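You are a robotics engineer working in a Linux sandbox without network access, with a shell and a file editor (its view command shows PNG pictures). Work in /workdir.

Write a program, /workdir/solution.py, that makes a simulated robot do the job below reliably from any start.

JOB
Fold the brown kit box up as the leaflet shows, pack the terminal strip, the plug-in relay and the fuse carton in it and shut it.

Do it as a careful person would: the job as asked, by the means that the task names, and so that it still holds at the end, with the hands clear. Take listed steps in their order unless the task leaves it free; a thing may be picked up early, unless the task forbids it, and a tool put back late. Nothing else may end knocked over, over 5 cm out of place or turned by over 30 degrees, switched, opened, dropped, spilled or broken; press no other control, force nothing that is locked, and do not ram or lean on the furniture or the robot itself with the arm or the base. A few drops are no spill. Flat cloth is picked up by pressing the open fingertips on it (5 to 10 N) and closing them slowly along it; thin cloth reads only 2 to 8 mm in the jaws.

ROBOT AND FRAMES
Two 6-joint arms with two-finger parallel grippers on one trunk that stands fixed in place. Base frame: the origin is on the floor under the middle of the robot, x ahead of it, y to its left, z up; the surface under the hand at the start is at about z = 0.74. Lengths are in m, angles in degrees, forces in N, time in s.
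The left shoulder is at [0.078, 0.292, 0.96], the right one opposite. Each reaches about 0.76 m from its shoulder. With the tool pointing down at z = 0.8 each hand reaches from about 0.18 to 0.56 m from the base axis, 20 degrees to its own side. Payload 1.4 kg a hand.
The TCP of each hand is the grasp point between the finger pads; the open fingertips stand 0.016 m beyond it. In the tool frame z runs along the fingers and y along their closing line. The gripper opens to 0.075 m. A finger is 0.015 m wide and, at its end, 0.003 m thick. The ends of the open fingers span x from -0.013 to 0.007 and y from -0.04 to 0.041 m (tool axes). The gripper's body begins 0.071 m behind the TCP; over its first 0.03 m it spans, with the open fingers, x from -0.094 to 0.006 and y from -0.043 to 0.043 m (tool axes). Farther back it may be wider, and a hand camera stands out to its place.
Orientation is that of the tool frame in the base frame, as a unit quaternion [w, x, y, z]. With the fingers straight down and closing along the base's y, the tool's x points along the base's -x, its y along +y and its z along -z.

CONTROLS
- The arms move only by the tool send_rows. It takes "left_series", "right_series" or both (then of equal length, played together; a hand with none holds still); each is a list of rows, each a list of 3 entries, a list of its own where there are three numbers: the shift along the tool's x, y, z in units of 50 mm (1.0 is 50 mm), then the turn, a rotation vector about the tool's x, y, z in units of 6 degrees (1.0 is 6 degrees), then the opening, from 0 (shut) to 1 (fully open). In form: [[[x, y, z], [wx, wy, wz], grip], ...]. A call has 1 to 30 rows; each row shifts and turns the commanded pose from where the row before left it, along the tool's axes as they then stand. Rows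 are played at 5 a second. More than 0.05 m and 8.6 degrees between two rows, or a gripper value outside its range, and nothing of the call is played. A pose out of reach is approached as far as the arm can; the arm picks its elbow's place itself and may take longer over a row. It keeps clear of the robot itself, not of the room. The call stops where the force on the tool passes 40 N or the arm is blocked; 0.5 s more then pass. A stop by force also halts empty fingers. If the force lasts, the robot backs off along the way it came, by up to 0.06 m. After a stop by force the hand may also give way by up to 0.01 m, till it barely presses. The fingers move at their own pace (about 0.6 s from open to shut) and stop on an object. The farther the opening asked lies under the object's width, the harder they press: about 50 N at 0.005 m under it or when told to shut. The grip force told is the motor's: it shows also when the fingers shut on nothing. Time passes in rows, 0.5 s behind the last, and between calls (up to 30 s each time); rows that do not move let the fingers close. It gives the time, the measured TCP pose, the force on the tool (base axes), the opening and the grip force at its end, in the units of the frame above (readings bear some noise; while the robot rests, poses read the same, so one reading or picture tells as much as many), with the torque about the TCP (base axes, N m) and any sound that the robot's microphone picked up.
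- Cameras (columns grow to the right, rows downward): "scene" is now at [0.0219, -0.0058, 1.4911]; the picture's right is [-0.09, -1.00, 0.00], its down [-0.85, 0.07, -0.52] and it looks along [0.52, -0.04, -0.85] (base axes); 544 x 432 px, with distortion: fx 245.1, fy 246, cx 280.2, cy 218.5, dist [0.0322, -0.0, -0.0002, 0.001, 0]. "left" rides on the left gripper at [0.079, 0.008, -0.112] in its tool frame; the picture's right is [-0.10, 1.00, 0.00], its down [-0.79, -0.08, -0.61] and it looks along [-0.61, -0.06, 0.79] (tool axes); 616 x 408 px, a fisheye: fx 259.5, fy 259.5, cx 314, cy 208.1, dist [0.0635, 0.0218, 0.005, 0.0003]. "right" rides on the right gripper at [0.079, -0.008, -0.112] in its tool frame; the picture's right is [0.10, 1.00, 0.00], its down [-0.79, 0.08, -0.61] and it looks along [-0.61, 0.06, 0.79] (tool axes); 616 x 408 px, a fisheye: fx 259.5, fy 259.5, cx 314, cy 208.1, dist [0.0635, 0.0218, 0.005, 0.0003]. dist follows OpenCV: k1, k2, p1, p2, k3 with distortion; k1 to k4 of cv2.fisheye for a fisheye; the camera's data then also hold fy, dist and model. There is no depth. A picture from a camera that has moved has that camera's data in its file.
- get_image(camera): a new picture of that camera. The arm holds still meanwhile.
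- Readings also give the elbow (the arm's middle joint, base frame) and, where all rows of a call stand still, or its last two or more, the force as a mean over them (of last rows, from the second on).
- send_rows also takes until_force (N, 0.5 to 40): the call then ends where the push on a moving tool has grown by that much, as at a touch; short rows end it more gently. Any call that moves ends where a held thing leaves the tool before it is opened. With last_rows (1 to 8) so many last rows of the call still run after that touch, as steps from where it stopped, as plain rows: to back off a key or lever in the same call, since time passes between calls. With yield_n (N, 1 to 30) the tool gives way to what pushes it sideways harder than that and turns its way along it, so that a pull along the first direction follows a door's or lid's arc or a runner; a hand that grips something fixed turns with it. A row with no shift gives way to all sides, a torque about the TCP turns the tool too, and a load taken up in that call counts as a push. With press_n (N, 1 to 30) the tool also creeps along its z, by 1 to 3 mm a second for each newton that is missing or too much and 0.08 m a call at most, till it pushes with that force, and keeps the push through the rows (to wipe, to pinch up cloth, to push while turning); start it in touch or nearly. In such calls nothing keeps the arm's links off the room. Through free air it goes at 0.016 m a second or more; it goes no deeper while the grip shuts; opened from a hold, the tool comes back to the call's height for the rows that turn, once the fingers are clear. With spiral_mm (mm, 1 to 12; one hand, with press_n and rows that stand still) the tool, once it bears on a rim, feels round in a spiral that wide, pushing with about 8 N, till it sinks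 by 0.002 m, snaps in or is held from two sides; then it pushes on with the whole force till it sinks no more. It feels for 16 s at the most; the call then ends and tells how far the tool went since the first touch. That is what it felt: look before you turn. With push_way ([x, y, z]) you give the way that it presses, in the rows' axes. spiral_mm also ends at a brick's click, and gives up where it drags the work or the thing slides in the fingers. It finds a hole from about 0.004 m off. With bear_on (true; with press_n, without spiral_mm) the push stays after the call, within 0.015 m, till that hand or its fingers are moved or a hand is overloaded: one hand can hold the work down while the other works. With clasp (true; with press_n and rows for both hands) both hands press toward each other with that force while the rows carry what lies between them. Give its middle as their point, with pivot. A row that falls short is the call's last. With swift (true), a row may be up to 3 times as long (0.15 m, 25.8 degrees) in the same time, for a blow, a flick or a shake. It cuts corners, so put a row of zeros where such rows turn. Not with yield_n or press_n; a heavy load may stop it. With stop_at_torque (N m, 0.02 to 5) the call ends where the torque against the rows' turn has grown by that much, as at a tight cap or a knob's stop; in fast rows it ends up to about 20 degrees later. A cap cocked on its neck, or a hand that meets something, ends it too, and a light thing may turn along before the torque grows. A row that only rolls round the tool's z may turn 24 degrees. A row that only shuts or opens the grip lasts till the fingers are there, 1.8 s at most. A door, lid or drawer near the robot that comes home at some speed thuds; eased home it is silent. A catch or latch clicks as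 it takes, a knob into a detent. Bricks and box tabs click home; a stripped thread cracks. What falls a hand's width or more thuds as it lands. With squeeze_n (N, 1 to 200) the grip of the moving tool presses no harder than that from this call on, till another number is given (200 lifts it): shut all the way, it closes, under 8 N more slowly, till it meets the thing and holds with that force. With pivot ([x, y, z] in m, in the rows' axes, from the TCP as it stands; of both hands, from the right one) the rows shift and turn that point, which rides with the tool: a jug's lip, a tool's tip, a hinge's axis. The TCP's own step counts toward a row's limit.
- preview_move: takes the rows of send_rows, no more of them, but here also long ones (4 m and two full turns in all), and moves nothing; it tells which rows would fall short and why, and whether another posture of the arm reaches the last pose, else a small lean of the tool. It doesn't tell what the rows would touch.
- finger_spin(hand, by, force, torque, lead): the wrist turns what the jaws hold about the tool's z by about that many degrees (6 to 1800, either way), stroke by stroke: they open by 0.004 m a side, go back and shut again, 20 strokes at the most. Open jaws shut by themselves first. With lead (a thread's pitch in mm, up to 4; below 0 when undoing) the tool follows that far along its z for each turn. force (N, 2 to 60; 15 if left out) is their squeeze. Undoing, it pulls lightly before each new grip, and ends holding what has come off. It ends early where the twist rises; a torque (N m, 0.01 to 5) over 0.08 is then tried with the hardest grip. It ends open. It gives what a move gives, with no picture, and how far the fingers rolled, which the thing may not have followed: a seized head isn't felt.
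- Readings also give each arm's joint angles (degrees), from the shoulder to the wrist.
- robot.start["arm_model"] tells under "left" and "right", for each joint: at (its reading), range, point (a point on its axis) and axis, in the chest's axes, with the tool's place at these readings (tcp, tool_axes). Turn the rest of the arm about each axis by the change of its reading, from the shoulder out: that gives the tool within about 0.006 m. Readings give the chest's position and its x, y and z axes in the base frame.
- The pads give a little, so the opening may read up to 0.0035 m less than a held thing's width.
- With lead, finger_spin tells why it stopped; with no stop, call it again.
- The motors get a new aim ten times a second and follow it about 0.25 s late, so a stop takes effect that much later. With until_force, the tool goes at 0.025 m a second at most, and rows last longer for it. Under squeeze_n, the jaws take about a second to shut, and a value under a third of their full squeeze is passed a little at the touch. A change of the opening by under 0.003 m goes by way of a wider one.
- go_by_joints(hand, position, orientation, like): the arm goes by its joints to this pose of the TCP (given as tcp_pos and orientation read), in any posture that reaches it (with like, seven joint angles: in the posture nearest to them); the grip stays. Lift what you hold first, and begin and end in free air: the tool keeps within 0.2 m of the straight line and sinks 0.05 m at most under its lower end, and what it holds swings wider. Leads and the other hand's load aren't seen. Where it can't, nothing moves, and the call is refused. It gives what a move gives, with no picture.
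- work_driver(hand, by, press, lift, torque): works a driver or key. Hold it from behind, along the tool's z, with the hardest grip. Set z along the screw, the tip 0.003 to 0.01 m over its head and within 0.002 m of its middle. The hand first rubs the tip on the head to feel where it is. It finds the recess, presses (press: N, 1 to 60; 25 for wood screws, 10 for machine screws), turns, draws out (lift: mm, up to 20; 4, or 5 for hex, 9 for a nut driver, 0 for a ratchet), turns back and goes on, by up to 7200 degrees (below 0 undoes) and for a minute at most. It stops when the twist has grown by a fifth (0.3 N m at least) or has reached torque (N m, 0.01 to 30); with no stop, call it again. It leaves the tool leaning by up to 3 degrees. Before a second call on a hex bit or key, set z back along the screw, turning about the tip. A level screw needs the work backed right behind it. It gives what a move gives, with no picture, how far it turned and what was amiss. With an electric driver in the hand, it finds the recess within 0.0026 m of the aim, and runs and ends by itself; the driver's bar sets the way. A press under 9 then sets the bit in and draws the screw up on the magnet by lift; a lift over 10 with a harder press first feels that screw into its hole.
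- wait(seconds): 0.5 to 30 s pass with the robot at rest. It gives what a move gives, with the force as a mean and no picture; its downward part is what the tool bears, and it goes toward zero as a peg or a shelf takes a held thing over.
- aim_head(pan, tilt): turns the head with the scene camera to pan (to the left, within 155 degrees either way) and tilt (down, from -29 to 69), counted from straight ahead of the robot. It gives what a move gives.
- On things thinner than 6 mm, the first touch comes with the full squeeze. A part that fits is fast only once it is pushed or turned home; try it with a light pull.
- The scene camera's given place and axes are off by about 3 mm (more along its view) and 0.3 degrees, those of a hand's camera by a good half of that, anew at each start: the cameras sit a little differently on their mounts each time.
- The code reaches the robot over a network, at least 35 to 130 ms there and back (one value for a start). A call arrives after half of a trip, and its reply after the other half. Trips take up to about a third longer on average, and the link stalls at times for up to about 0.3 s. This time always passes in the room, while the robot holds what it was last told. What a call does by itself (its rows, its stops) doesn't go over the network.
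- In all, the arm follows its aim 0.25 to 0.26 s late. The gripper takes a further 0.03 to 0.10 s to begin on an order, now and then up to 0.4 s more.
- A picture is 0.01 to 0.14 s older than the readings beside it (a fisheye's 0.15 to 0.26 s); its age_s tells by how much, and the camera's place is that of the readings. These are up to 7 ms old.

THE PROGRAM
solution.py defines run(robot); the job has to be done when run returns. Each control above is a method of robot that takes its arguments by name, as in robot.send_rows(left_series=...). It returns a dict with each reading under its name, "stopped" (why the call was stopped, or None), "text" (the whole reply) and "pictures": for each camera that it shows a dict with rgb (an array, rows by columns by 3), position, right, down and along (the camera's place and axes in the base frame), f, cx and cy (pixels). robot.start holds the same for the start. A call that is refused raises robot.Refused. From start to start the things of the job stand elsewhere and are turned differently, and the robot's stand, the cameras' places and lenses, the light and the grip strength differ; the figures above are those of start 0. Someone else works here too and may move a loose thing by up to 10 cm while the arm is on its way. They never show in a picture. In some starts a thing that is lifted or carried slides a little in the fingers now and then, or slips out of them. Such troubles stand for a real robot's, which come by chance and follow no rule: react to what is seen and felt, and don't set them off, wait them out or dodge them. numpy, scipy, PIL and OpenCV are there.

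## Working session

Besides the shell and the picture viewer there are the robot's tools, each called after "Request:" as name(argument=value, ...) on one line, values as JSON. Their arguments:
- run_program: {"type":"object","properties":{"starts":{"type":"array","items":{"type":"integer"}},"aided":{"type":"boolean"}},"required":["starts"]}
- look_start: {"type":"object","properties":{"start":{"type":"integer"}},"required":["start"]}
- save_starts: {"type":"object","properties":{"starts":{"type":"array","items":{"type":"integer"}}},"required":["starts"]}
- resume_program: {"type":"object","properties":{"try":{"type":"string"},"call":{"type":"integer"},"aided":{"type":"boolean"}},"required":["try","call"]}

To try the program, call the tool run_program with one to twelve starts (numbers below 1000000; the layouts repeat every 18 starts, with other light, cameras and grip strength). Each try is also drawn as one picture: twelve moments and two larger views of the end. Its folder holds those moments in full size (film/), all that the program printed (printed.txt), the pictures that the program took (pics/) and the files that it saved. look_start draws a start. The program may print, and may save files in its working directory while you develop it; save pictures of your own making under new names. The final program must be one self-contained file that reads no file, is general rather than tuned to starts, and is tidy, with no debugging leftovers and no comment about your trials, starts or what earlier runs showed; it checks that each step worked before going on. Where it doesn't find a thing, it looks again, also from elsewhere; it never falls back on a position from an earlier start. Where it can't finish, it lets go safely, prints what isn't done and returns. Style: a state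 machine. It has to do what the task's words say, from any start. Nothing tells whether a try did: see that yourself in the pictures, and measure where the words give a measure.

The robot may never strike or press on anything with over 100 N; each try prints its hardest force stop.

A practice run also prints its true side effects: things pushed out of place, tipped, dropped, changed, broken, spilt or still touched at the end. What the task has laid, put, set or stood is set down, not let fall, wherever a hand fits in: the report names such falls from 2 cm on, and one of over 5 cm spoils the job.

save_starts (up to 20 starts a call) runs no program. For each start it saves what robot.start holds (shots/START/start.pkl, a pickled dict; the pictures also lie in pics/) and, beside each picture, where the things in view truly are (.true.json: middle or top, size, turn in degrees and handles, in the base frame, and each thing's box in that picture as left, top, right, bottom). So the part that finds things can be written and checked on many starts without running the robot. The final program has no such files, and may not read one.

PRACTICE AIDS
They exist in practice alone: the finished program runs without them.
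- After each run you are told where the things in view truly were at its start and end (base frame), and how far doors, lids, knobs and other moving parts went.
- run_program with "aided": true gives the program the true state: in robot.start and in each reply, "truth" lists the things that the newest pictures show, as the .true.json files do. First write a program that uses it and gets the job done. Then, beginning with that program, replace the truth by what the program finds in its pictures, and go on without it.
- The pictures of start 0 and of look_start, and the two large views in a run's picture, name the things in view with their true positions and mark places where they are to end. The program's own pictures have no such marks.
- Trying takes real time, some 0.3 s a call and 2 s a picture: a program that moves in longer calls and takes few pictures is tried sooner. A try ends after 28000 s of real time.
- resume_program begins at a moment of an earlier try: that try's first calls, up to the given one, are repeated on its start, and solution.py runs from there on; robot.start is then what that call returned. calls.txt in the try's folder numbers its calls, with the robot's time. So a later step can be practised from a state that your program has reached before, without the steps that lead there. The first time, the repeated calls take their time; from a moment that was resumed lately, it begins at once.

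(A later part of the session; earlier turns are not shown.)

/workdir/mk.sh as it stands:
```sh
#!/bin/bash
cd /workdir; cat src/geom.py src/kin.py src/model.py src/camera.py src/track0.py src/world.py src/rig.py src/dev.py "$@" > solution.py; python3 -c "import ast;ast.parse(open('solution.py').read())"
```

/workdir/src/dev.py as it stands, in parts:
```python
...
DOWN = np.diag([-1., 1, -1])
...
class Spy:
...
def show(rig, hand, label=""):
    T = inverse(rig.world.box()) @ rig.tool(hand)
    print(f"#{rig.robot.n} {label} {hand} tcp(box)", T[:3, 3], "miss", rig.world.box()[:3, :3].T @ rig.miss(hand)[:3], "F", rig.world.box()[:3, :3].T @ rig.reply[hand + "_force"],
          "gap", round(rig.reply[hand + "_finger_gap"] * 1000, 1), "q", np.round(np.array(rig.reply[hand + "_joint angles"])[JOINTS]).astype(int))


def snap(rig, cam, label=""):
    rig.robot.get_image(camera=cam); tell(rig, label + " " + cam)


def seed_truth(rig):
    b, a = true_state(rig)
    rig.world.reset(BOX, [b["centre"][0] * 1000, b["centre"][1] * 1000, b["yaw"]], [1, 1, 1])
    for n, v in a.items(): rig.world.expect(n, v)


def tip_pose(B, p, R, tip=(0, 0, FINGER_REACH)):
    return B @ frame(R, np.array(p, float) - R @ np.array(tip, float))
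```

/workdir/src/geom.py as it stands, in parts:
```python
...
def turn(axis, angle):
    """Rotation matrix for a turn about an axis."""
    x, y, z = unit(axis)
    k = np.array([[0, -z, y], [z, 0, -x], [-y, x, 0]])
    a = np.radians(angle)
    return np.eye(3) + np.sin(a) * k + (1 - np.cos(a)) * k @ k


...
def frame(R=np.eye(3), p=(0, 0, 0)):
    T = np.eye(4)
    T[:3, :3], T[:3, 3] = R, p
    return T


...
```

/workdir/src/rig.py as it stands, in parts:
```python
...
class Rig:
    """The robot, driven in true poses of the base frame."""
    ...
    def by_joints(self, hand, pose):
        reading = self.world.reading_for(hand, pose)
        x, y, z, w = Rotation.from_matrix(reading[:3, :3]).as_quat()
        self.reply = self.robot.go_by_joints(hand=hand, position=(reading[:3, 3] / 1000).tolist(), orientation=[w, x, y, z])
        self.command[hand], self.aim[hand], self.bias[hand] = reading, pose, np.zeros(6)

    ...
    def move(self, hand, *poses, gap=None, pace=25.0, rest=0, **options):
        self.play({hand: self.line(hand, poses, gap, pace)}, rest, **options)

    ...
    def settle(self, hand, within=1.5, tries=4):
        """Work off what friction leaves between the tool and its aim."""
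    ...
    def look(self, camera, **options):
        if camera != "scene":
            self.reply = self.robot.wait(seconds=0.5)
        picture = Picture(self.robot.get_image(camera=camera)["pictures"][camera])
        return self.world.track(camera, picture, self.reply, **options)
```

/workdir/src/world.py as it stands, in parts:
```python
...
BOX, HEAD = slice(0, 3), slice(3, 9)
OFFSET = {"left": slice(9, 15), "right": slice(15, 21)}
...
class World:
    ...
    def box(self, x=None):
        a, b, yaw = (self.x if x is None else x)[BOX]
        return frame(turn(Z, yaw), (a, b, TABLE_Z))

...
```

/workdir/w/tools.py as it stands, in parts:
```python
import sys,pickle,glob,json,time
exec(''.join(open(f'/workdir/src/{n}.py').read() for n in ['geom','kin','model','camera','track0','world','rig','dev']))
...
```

View /workdir/w/m.png

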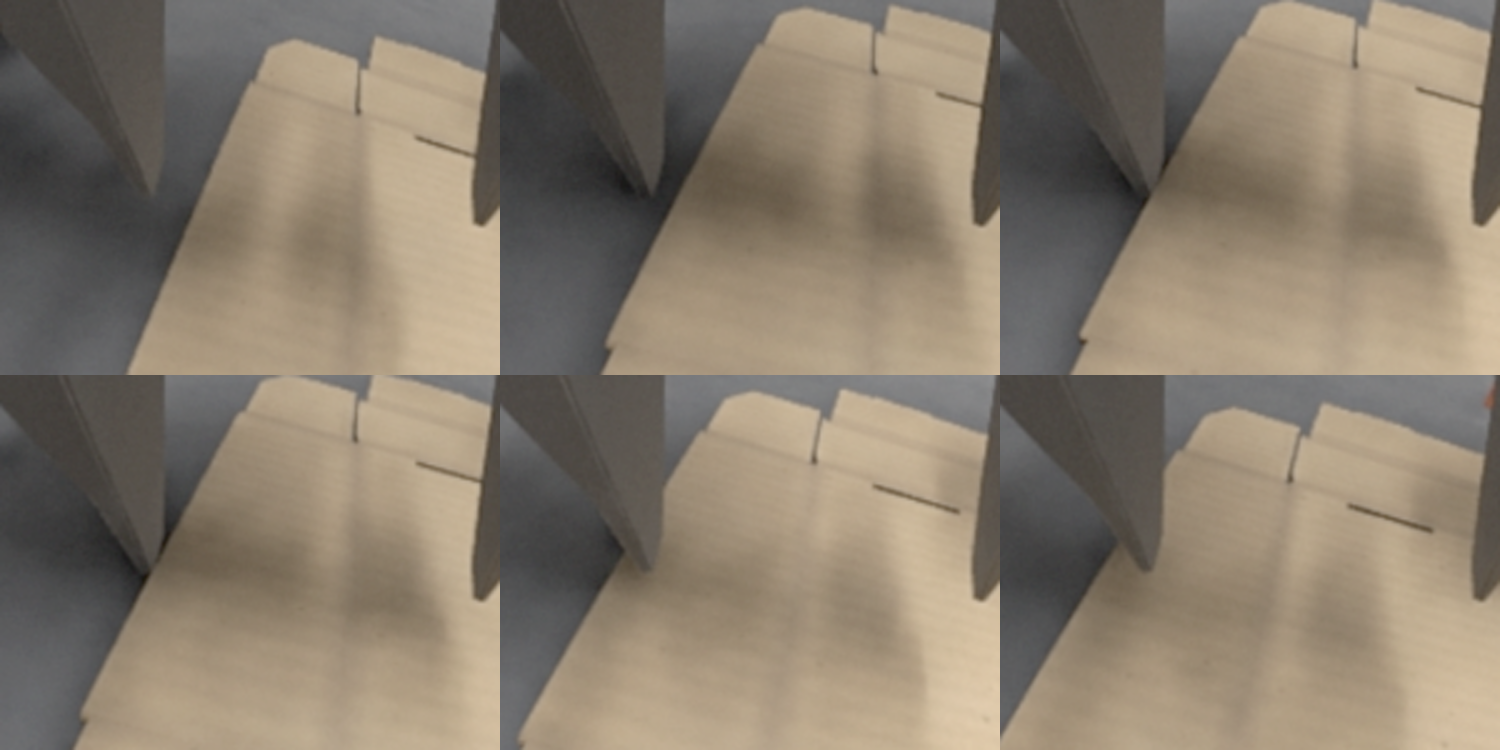

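```bash
cd /workdir; cat >> src/dev.py <<'E'
_out = open("log.txt", "w") if "QUIET" not in globals() else None
_print = print
LOG = []


def print(*a, **k):
    _print(*a, **k, file=_out or None); _out and _out.flush()


_play = Rig.play


def _logged(self, paths, *a, **k):
    _play(self, paths, *a, **k)
    for h in paths:
        LOG.append((h, self.command[h].copy(), {k: v for k, v in self.reply.items() if k.startswith(h)}))
    if _out: pickle.dump(LOG, open("moves.pkl", "wb"))


Rig.play = _logged


E
sed -i 's/^import sys,pickle,glob,json,time$/import sys,pickle,glob,json,time\nQUIET=1/' w/tools.py
cat > w/pr.sh <<'E'
#!/bin/bash
d=$(ls -d /workdir/runs/$1* | sort -V | tail -1); cat $d/log.txt $d/printed.txt
E
cat > ex/e3.py <<'E'
def run(robot):
    rig=Rig(Spy(robot)); w=rig.world; seed_truth(rig)
    rig.by_joints('left',frame(DOWN,(300,400,950))); rig.by_joints('right',frame(DOWN,(300,-350,950)))
    print(rig.look('scene'), w.x[BOX])
    B=w.box(); h='left'
    D=turn(Z,180)@DOWN
    R=turn(Z,-90)@D; sg=np.sign((R@Y)[0])
    rig.move(h,tip_pose(B,(100,-20,90),R)); print(rig.look(h,reaches=(24,16,12,8,5,3,3)),w.x[OFFSET[h]])
    def P(u,z,roll,gap): return tip_pose(B,(u,0,z),turn(Y,-roll)@R,(0,-sg*gap/2,16))
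    rig.move(h,P(76,15,-2,70),gap=70); rig.settle(h); print(rig.look(h)); show(rig,h); B=w.box()
    rig.move(h,P(76,-20,-2,70),pace=5); show(rig,h,'down')
    rig.move(h,P(76,-20,-2,60),gap=60,rest=3); show(rig,h,'close'); snap(rig,h)
    for roll,gap in ((2,59),(6,58),(10,57),(15,55),(20,52),(25,48),(30,42),(35,34)):
        rig.move(h,P(76,-20,roll,gap),gap=gap,pace=3); show(rig,h,f'roll {roll} grip {rig.reply[h+"_gripper_force"]}'); snap(rig,h)
    rig.move(h,P(76,-20,35,60),gap=60); snap(rig,h)
    rig.move(h,P(76,60,20,60),gap=60); snap(rig,h)
E
./mk.sh ex/e3.py
```

```text
(no output)
```

Request:
run_program(starts=[1], aided=true)

```text
start 1: the program ran to its end; ended at 28 s after 33 calls; force stops 0; side effects: none; picture: runs/008_start1/film.png
truly, at the start (base frame, m): brown kit box middle [0.376, 0.073, 0.741], turned -179.0 degrees; terminal strip middle [0.473, 0.29, 0.75], turned 171.0 degrees; brown kit box inside top [0.376, 0.071, 0.743], turned -179.0 degrees; plug-in relay middle [0.428, 0.355, 0.75], turned -50.0 degrees; fuse carton middle [0.4, -0.413, 0.75], turned -79.0 degrees; brown kit box right back ear middle [0.263, -0.035, 0.741], turned to 0.0 degrees (shut 90.0, open 0.0); brown kit box right lid wing middle [0.275, -0.139, 0.741], turned to 0.0 degrees (shut 90.0, open 0.0); brown kit box back wall middle [0.378, -0.033, 0.741], turned to -0.0 degrees (shut 90.0, open 0.0); brown kit box lid middle [0.38, -0.134, 0.741], turned to 0.0 degrees (shut 90.0, open 0.0); brown kit box right side middle [0.26, 0.07, 0.741], turned to 0.0 degrees (shut 90.0, open 0.0); brown kit box lid flap middle [0.382, -0.23, 0.741], turned to 0.0 degrees (shut 90.0, open 0.0); brown kit box left lid wing middle [0.486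, -0.134, 0.741], turned to 0.0 degrees (shut 90.0, open 0.0); brown kit box left back ear middle [0.493, -0.03, 0.741], turned to 0.0 degrees (shut 90.0, open 0.0); brown kit box right front ear middle [0.258, 0.178, 0.741], turned to -0.0 degrees (shut 90.0, open 0.0); brown kit box left side middle [0.491, 0.075, 0.741], turned to 0.0 degrees (shut 90.0, open 0.0); brown kit box front wall middle [0.373, 0.178, 0.741], turned to -0.0 degrees (shut 90.0, open 0.0)
truly, at the end (base frame, m): brown kit box middle [0.373, 0.073, 0.741], turned -179.0 degrees; terminal strip middle [0.473, 0.29, 0.75], turned 171.0 degrees; brown kit box inside top [0.373, 0.071, 0.743], turned -179.0 degrees; plug-in relay middle [0.428, 0.355, 0.75], turned -50.0 degrees; fuse carton middle [0.4, -0.413, 0.75], turned -79.0 degrees; brown kit box right side middle [0.257, 0.07, 0.742], turned to 0.1 degrees (shut 90.0, open 0.0); brown kit box right back ear middle [0.26, -0.035, 0.742], turned to 0.1 degrees (shut 90.0, open 0.0); brown kit box right front ear middle [0.255, 0.178, 0.742], turned to -0.0 degrees (shut 90.0, open 0.0); brown kit box back wall middle [0.375, -0.033, 0.742], turned to 0.0 degrees (shut 90.0, open 0.0); brown kit box front wall middle [0.37, 0.179, 0.742], turned to 0.0 degrees (shut 90.0, open 0.0); brown kit box wall top middle [0.37, 0.206, 0.742], turned to -0.0 degrees (shut 90.0, open 0.0); brown kit box inner wall middle [0.369, 0.233, 0.742], turned to -0.0 degrees (shut 90.0, open 0.0); brown kit box right lid wing middle [0.272, -0.139, 0.742], turned to 0.0 degrees (shut 90.0, open 0.0); brown kit box left side middle [0.488, 0.076, 0.742], turned to 0.0 degrees (shut 90.0, open 0.0); brown kit box lid middle [0.378, -0.133, 0.742], turned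 to -0.0 degrees (shut 90.0, open 0.0); brown kit box left back ear middle [0.491, -0.029, 0.742], turned to 0.0 degrees (shut 90.0, open 0.0)
truly, parts that move: brown kit box right back ear turns from 90 (shut) to 0 (open) degrees: 0 at the start, 0 to 0.1 on the way, 0.1 at the end; brown kit box right lid wing turns from 90 (shut) to 0 (open) degrees: 0 at the start, 0 to 0 on the way, 0 at the end; brown kit box back wall turns from 90 (shut) to 0 (open) degrees: -0 at the start, -0 to 0.1 on the way, 0 at the end; brown kit box lid turns from 90 (shut) to 0 (open) degrees: 0 at the start, -0.1 to 0 on the way, -0 at the end; brown kit box right side turns from 90 (shut) to 0 (open) degrees: 0 at the start, 0 to 13.8 on the way, 0.1 at the end; brown kit box lid flap turns from 90 (shut) to 0 (open) degrees: 0 at the start, 0 to 0 on the way, 0 at the end; brown kit box left lid wing turns from 90 (shut) to 0 (open) degrees: 0 at the start, 0 to 0 on the way, 0 at the end; brown kit box left back ear turns from 90 (shut) to 0 (open) degrees: 0 at the start, 0 to 0 on the way, 0 at the end
```

```bash
cd /workdir; w/pr.sh
```

```text
(np.float64(1.0), 287) [ 375.9   73.1 -178.6]
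(np.float64(1.0), 158) [-0.5  0.8 -0.8  1.7  2.2 -1.9]
(np.float64(1.0), 149)
#10  left tcp(box) [110.2  -1.6  30.5] miss [ 1.   1.8 -0.7] F [-0.2  0.1 -0.5] gap 70.0 q [ 54  30 118  29  89 -33]
#11 down left tcp(box) [111.9   2.   17.2] miss [ -0.3  -2.  -22.4] F [ 0.9 -1.9 18. ] gap 70.0 q [ 55  32 118  26  90 -32]
#12 close left tcp(box) [109.9   0.8  17.2] miss [ -3.4  -0.8 -22.2] F [ 5.4 -2.2 17.9] gap 61.9 q [ 55  33 117  27  90 -32]
#13  left truth ([0.374, 0.073, 0.741], -179.0, 0) {}
#14 roll 2 grip 14.3 left tcp(box) [109.2   0.8  18.2] miss [ -4.2  -0.8 -21.1] F [ 5.7  0.3 18. ] gap 61.6 q [ 54  34 115  30  88 -33]
#15  left truth ([0.374, 0.073, 0.741], -179.0, 0) {'s+': 3.4}
#16 roll 6 grip 12.2 left tcp(box) [107.7   0.5  20.6] miss [ -4.6  -0.5 -21.7] F [ 5.  -0.4 15.5] gap 61.6 q [ 52  36 111  35  85 -35]
#17  left truth ([0.374, 0.073, 0.741], -179.0, 0) {'s+': 9.3}
#18 roll 10 grip 6.3 left tcp(box) [106.6   0.5  22.6] miss [ -5.3  -0.5 -21.9] F [ 4.4 -0.9 14. ] gap 58.8 q [ 50  38 107  40  82 -37]
#19  left truth ([0.375, 0.073, 0.741], -179.0, 0) {'s+': 13.8}
#20 roll 15 grip 0.1 left tcp(box) [104.6   0.4  24.8] miss [ -6.2  -0.4 -22.2] F [ 3.6  0.4 13.8] gap 54.3 q [ 48  40 103  45  77 -40]
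#21  left truth ([0.376, 0.072, 0.741], -179.0, 0) {}
#22 roll 20 grip 0.1 left tcp(box) [101.7   0.4  26.6] miss [ -6.7  -0.4 -22.7] F [ 3.4 -0.8 11.1] gap 51.2 q [ 46  44  97  52  73 -42]
#23  left truth ([0.375, 0.072, 0.741], -179.0, 0) {}
#24 roll 25 grip 0.1 left tcp(box) [98.6  0.1 27.5] miss [ -7.6  -0.1 -22.9] F [ 2.9 -0.3 10.9] gap 47.9 q [ 44  48  92  58  70 -45]
#25  left truth ([0.374, 0.072, 0.741], -179.0, 0) {}
#26 roll 30 grip 0.0 left tcp(box) [95.3 -0.3 27.5] miss [ -9.1   0.3 -23.1] F [ 1.6 -0.5  9.4] gap 41.4 q [ 42  52  85  64  67 -48]
#27  left truth ([0.373, 0.072, 0.741], -179.0, 0) {}
#28 roll 35 grip 0.1 left tcp(box) [91.8 -0.6 26.8] miss [-11.1   0.6 -24. ] F [ 2.5 -0.4  8.8] gap 33.9 q [ 41  58  77  72  65 -51]
#29  left truth ([0.372, 0.072, 0.741], -178.0, 0) {}
#31  left truth ([0.372, 0.072, 0.741], -178.0, 0) {}
#33  left truth ([0.373, 0.073, 0.741], -179.0, 0) {}
```

```bash
cd /workdir; ls; ls src ex w; wc -l src/*.py; cat mk.sh
```

```text
ex
mk.sh
pics
runs
shots
solution.py
src
start0
w
ex:
e1.py
e2.py
e3.py

src:
camera.py
dev.py
geom.py
kin.py
model.py
rig.py
track0.py
world.py

w:
ba.py
cal1.py
cal_004.pkl
cal_exp.py
cam.py
fing.py
hand.py
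kin1.py
leaf.png
lib0.py
m.png
mont.py
poses.json
pr.sh
t1.py
t2.py
t3.py
tools.py
   47 src/camera.py
   78 src/dev.py
   79 src/geom.py
   63 src/kin.py
  105 src/model.py
   76 src/rig.py
   84 src/track0.py
  124 src/world.py
  656 total
#!/bin/bash
cd /workdir; cat src/geom.py src/kin.py src/model.py src/camera.py src/track0.py src/world.py src/rig.py src/dev.py "$@" > solution.py; python3 -c "import ast;ast.parse(open('solution.py').read())"
```

```bash
cd /workdir; cat src/geom.py src/kin.py src/model.py src/camera.py
```

```text
import cv2
import numpy as np
from scipy.ndimage import gaussian_filter, map_coordinates
from scipy.spatial.transform import Rotation

# All lengths are in mm and all angles in degrees, unless a name says otherwise.

# ---------------------------------------------------------------- geometry

X, Y, Z = np.eye(3)


def unit(v):
    v = np.asarray(v, float)
    return v / (np.linalg.norm(v, axis=-1, keepdims=True) + 1e-12)


def turn(axis, angle):
    """Rotation matrix for a turn about an axis."""
    x, y, z = unit(axis)
    k = np.array([[0, -z, y], [z, 0, -x], [-y, x, 0]])
    a = np.radians(angle)
    return np.eye(3) + np.sin(a) * k + (1 - np.cos(a)) * k @ k


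def from_rotvec(v):
    return turn(v, np.linalg.norm(v))


def rotvec(R):
    return Rotation.from_matrix(R).as_rotvec(degrees=True)


def frame(R=np.eye(3), p=(0, 0, 0)):
    T = np.eye(4)
    T[:3, :3], T[:3, 3] = R, p
    return T


def inverse(T):
    return frame(T[:3, :3].T, -T[:3, :3].T @ T[:3, 3])


def about(point, axis, angle):
    """Rigid turn about the line through a point."""
    R = turn(axis, angle)
    return frame(R, point - R @ point)


def apply(T, points):
    return np.asarray(points, float) @ T[:3, :3].T + T[:3, 3]


def shifted(T, d):
    return frame(T[:3, :3], T[:3, 3] + d)


def blend(A, B, s):
    R = A[:3, :3] @ from_rotvec(s * rotvec(A[:3, :3].T @ B[:3, :3]))
    return frame(R, (1 - s) * A[:3, 3] + s * B[:3, 3])


def cosd(a):
    return np.cos(np.radians(a))


def sind(a):
    return np.sin(np.radians(a))


def wrap(a, period=360):
    return (a + period / 2) % period - period / 2


def read_pose(reply, hand):
    w, x, y, z = reply[hand + "_orientation"]
    return frame(Rotation.from_quat([x, y, z, w]).as_matrix(), 1000 * np.array(reply[hand + "_tcp_pos"]))


# ---------------------------------------------------------------- the arm's kinematics

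JOINTS = [0, 1, 3, 4, 5, 6]
FINGER_REACH = 16.0
FULL_GAP = 75.0


class Chain:
    """Forward and inverse kinematics of one arm, from the robot's own description."""

    def __init__(self, start, hand):
        model = start["arm_model"][hand]
        chest = 1000 * np.array(start["chest position"])
        self.side = 1 if hand == "left" else -1
        self.at = np.array(model["at"])[JOINTS]
        self.limits = np.array(model["range"])[JOINTS]
        self.points = 1000 * np.array(model["point"])[JOINTS] + chest
        self.axes = unit(np.array(model["axis"])[JOINTS])
        u, _, vt = np.linalg.svd(np.array(model["tool_axes"]).T)
        self.tool = frame(u @ vt, 1000 * np.array(model["tcp"]) + chest)
        points, _, tool = self.links([0, 0, 90, 0, 90, 0])
        self.column = np.array([*points[0][:2], points[1][2]])
        self.shoulder_offset = points[1][0] - points[0][0]
        self.upper = points[2][2] - points[1][2]
        fore = points[3] - points[2]
        self.fore, self.fore_bend = np.hypot(fore[0], fore[2]), np.degrees(np.arctan2(fore[2], fore[0]))
        self.wrist_offset = points[4][0] - points[3][0]
        self.wrist = apply(inverse(tool), [points[4][0], points[5][1], points[5][2]])

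    def links(self, q):
        """Joint points, joint axes and the tool's pose at joint angles q."""
        T, points, axes = np.eye(4), [], []
        for point, axis, angle in zip(self.points, self.axes, q - self.at):
            points.append(apply(T, point))
            axes.append(T[:3, :3] @ axis)
            T = T @ about(point, axis, angle)
        return np.array(points), np.array(axes), T @ self.tool

    def solve(self, T):
        """Joint angles for a tool pose, and the least room (degrees) that they leave to any limit."""
        w = apply(T, self.wrist) - self.column
        yaw = np.degrees(np.arctan2(w[1], w[0]))
        R = turn(Z, -yaw) @ T[:3, :3]
        swing = np.degrees(np.arcsin(np.clip(R[1, 2], -1, 1)))
        pitch = np.degrees(np.arctan2(-R[2, 2], R[0, 2]))
        rest = turn(Z, -swing) @ turn(Y, -pitch) @ R
        roll = np.degrees(np.arctan2(rest[2, 1], rest[1, 1]))
        out = np.hypot(w[0], w[1]) - self.shoulder_offset - self.wrist_offset * cosd(pitch)
        up = w[2] + self.wrist_offset * sind(pitch)
        c = (out ** 2 + up ** 2 - self.upper ** 2 - self.fore ** 2) / (2 * self.upper * self.fore)
        bend = np.degrees(np.arccos(np.clip(c, -1, 1)))
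        lean = np.degrees(np.arctan2(out, up) - np.arctan2(self.fore * sind(bend), self.upper + self.fore * cosd(bend)))
        elbow = bend + self.fore_bend
        q = np.array([-self.side * yaw, lean, elbow, pitch - lean - elbow + 90, 90 + self.side * swing, -self.side * roll])
        room = min((q - self.limits[:, 0]).min(), (self.limits[:, 1] - q).min(), bend - 10 - 200 * max(c - 1, 0))
        return q, room

    def jacobian(self, q):
        """Tool shift (mm) and turn (degrees) for one degree of each joint."""
        points, axes, T = self.links(q)
        return np.vstack([np.radians(np.cross(axes, T[:3, 3] - points)).T, axes.T])


# ---------------------------------------------------------------- the blank

# Box frame: origin under the middle of the floor panel, u across, v toward the lid, z up.
CARD = 2.8
SIDE_U, WALL_V, EAR_V, WING_U = 91.4, 81.5, 78.2, 87.0
TOP_V, INNER_V, LID_V, FLAP_V = 129.6, 136.3, 129.7, 282.7
SIDE_EDGE, WING_EDGE, INNER_EDGE, FLAP_EDGE = 139.5, 127.1, 182.5, 321.6


def mirrored(half):
    return half + [(-u, v) for u, v in half[::-1]]


def blank_panels():
    """name: (parent, hinge point, hinge axis, outline) in the flat blank."""
    panels = {
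        "floor": (None, None, None, mirrored([(SIDE_U, -WALL_V), (SIDE_U, -EAR_V), (SIDE_U, EAR_V), (SIDE_U, WALL_V)])),
        "front": ("floor", (0, -WALL_V), -X, mirrored([(92.8, -TOP_V), (92.8, -86), (SIDE_U, -WALL_V)])),
        "top": ("front", (0, -TOP_V), -X, mirrored([(88.7, -INNER_V), (88.7, -TOP_V)])),
        "inner": ("top", (0, -INNER_V), -X, mirrored([(33.5, -INNER_EDGE), (35.5, -185.4), (67.5, -185.4), (69.5, -INNER_EDGE),
                                                      (85.8, -INNER_EDGE), (88.7, -INNER_V)])),
        "back": ("floor", (0, WALL_V), X, mirrored([(SIDE_U, WALL_V), (SIDE_U, LID_V)])),
        "lid": ("back", (0, LID_V), X, mirrored([(WING_U, LID_V), (WING_U, 135), (WING_U, 276), (WING_U, FLAP_V)])),
        "flap": ("lid", (0, FLAP_V), X, mirrored([(82.3, FLAP_V), (70.8, FLAP_EDGE)])),
    }
    for s in (1, -1):
        parts = {
            "side": ("floor", (SIDE_U, 0), -s * Y, [(SIDE_U, -EAR_V), (SIDE_EDGE, -EAR_V), (SIDE_EDGE, EAR_V), (SIDE_U, EAR_V)]),
            "front ear": (("side", s), (0, -EAR_V), -X, [(94.8, -138.2), (127.4, -138.2), (137.7, -118.2), (137.7, -EAR_V), (94.8, -EAR_V)]),
            "back ear": (("side", s), (0, EAR_V), X, [(94.8, EAR_V), (137.7, EAR_V), (137.7, 113.2), (127.4, 133.2), (94.8, 133.2)]),
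            "wing": ("lid", (WING_U, 0), -s * Y, [(WING_U, 135), (95, 137.3), (104.3, 143.3), (115.5, 157.3), (WING_EDGE, 179),
                                                  (WING_EDGE, 260), (WING_U, 276)]),
        }
        for name, (parent, (u, v), axis, outline) in parts.items():
            panels[name, s] = (parent, (s * u, v), axis, [(s * a, b) for a, b in outline[::s]])
    return panels


PANELS = blank_panels()
CREASES = [name for name in PANELS if name != "floor"]
SLOTS = [[(s * u, v) for u, v in [(33, -77.4), (33, -72.8), (69, -72.8), (69, -77.4)][::s]] for s in (1, -1)]


def carries(crease, name):
    return name is not None and (name == crease or carries(crease, PANELS[name][0]))


CARRIES = {crease: np.array([carries(crease, name) for name in PANELS]) for crease in CREASES}


def panel_frames(angles):
    """For each panel, the map from the flat blank to the box frame."""
    frames = {"floor": np.eye(4)}
    for name in CREASES:
        parent, (u, v), axis, _ = PANELS[name]
        frames[name] = frames[parent] @ about(np.array([u, v, CARD / 2]), axis, angles.get(name, 0.0))
    return frames


def edge_samples(spacing=5.0):
    """Points along all panel edges: panel index, place in the flat blank, direction along the edge."""
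    index, places, tangents = [], [], []
    for i, name in enumerate(PANELS):
        for outline in [PANELS[name][3]] + (SLOTS if name == "floor" else []):
            for a, b in zip(np.array(outline, float), np.roll(outline, -1, 0)):
                length = np.linalg.norm(b - a)
                count = int(round((length - 3) / spacing)) if length > 7 else 0
                for k in range(count):
                    index.append(i)
                    places.append([*(a + unit(b - a) * (1.5 + (length - 3) * (k + 0.5) / count)), 0])
                    tangents.append([*unit(b - a), 0])
    return np.array(index), np.array(places), np.array(tangents)


EDGE_PANEL, EDGE_PLACE, EDGE_ALONG = edge_samples()


def inside(outline, points):
    """Which of the points lie within a polygon."""
    a = np.array(outline, float)
    b = np.roll(a, -1, 0)
    x, y = points[:, :1], points[:, 1:2]
    spans = (a[:, 1] > y) != (b[:, 1] > y)
    cross = a[:, 0] + (y - a[:, 1]) * (b[:, 0] - a[:, 0]) / (b[:, 1] - a[:, 1] + 1e-12)
    return (spans & (x < cross)).sum(1) % 2 == 1


def cast(frames, eye, points):
    """For rays from the eye through points: the first panel hit (-1: none), how far (1: at the point), on which face."""
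    hit, depth, face = np.full(len(points), -1), np.full(len(points), np.inf), np.zeros(len(points))
    for i, name in enumerate(PANELS):
        back = inverse(frames[name])
        e, d = apply(back, eye), (points - eye) @ back[:3, :3].T
        for height in (0.0, CARD):
            t = (height - e[2]) / np.where(abs(d[:, 2]) < 1e-9, 1e-9, d[:, 2])
            k = np.flatnonzero((t > 0) & (t < depth))
            at = e + t[k, None] * d[k]
            on = inside(PANELS[name][3], at)
            if name == "floor":
                on &= ~(inside(SLOTS[0], at) | inside(SLOTS[1], at))
            k = k[on]
            hit[k], depth[k], face[k] = i, t[k], np.sign(e[2] - CARD / 2)
    return hit, depth, face


# ---------------------------------------------------------------- pictures

class Picture:
    """One picture with its lens and its camera's reported pose."""

    def __init__(self, data):
        self.rgb = np.asarray(data["rgb"], float)
        self.fisheye = data["model"] == "fisheye"
        self.focal = np.array([data["f"], data["fy"]])
        self.centre = np.array([data["cx"], data["cy"]])
        self.dist = np.array(data["dist"], float)
        u, _, vt = np.linalg.svd(np.stack([data["right"], data["down"], data["along"]], 1))
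        self.pose = frame(u @ vt, 1000 * np.array(data["position"]))
        self.smooth = gaussian_filter(self.rgb, (0.7, 0.7, 0))
        self.usable = np.zeros(self.rgb.shape[:2], np.uint8)
        self.usable[3:-3, 3:-3] = 1
        if self.fisheye:
            rows, cols = np.indices(self.usable.shape)
            self.usable[np.hypot(cols - self.centre[0], rows - self.centre[1]) > 1.14 * self.focal[0]] = 0

    def pixels(self, points):
        """Pixels of points given in the camera's frame."""
        k, xy = self.dist, points[..., :2]
        if self.fisheye:
            r = np.linalg.norm(xy, axis=-1, keepdims=True) + 1e-9
            t = np.minimum(np.arctan2(r, points[..., 2:]), 1.6)
            return self.centre + self.focal * xy / r * t * np.polyval([k[3], k[2], k[1], k[0], 1], t * t)
        xy = xy / np.maximum(points[..., 2:], 1.0)
        r2 = np.sum(xy * xy, -1, keepdims=True)
        skew = 2 * xy * (xy @ k[[3, 2]])[..., None] + r2 * k[[3, 2]]
        return self.centre + self.focal * (xy * np.polyval([k[4], k[1], k[0], 1], r2) + skew)

    def rays(self, pixels):
        """Unit rays, in the camera's frame, through pixels."""
        K = np.array([[self.focal[0], 0, self.centre[0]], [0, self.focal[1], self.centre[1]], [0, 0, 1]])
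        undistort = cv2.fisheye.undistortPoints if self.fisheye else cv2.undistortPoints
        xy = undistort(np.array(pixels, float).reshape(-1, 1, 2), K, self.dist)[:, 0]
        return unit(np.c_[xy, np.ones(len(xy))])

    def sample(self, pixels):
        where = [pixels[..., 1], pixels[..., 0]]
        return np.stack([map_coordinates(self.smooth[..., c], where, order=1, mode="nearest") for c in range(3)], -1)

    def sees(self, pixels):
        return map_coordinates(self.usable, [pixels[..., 1], pixels[..., 0]], order=0) > 0
```

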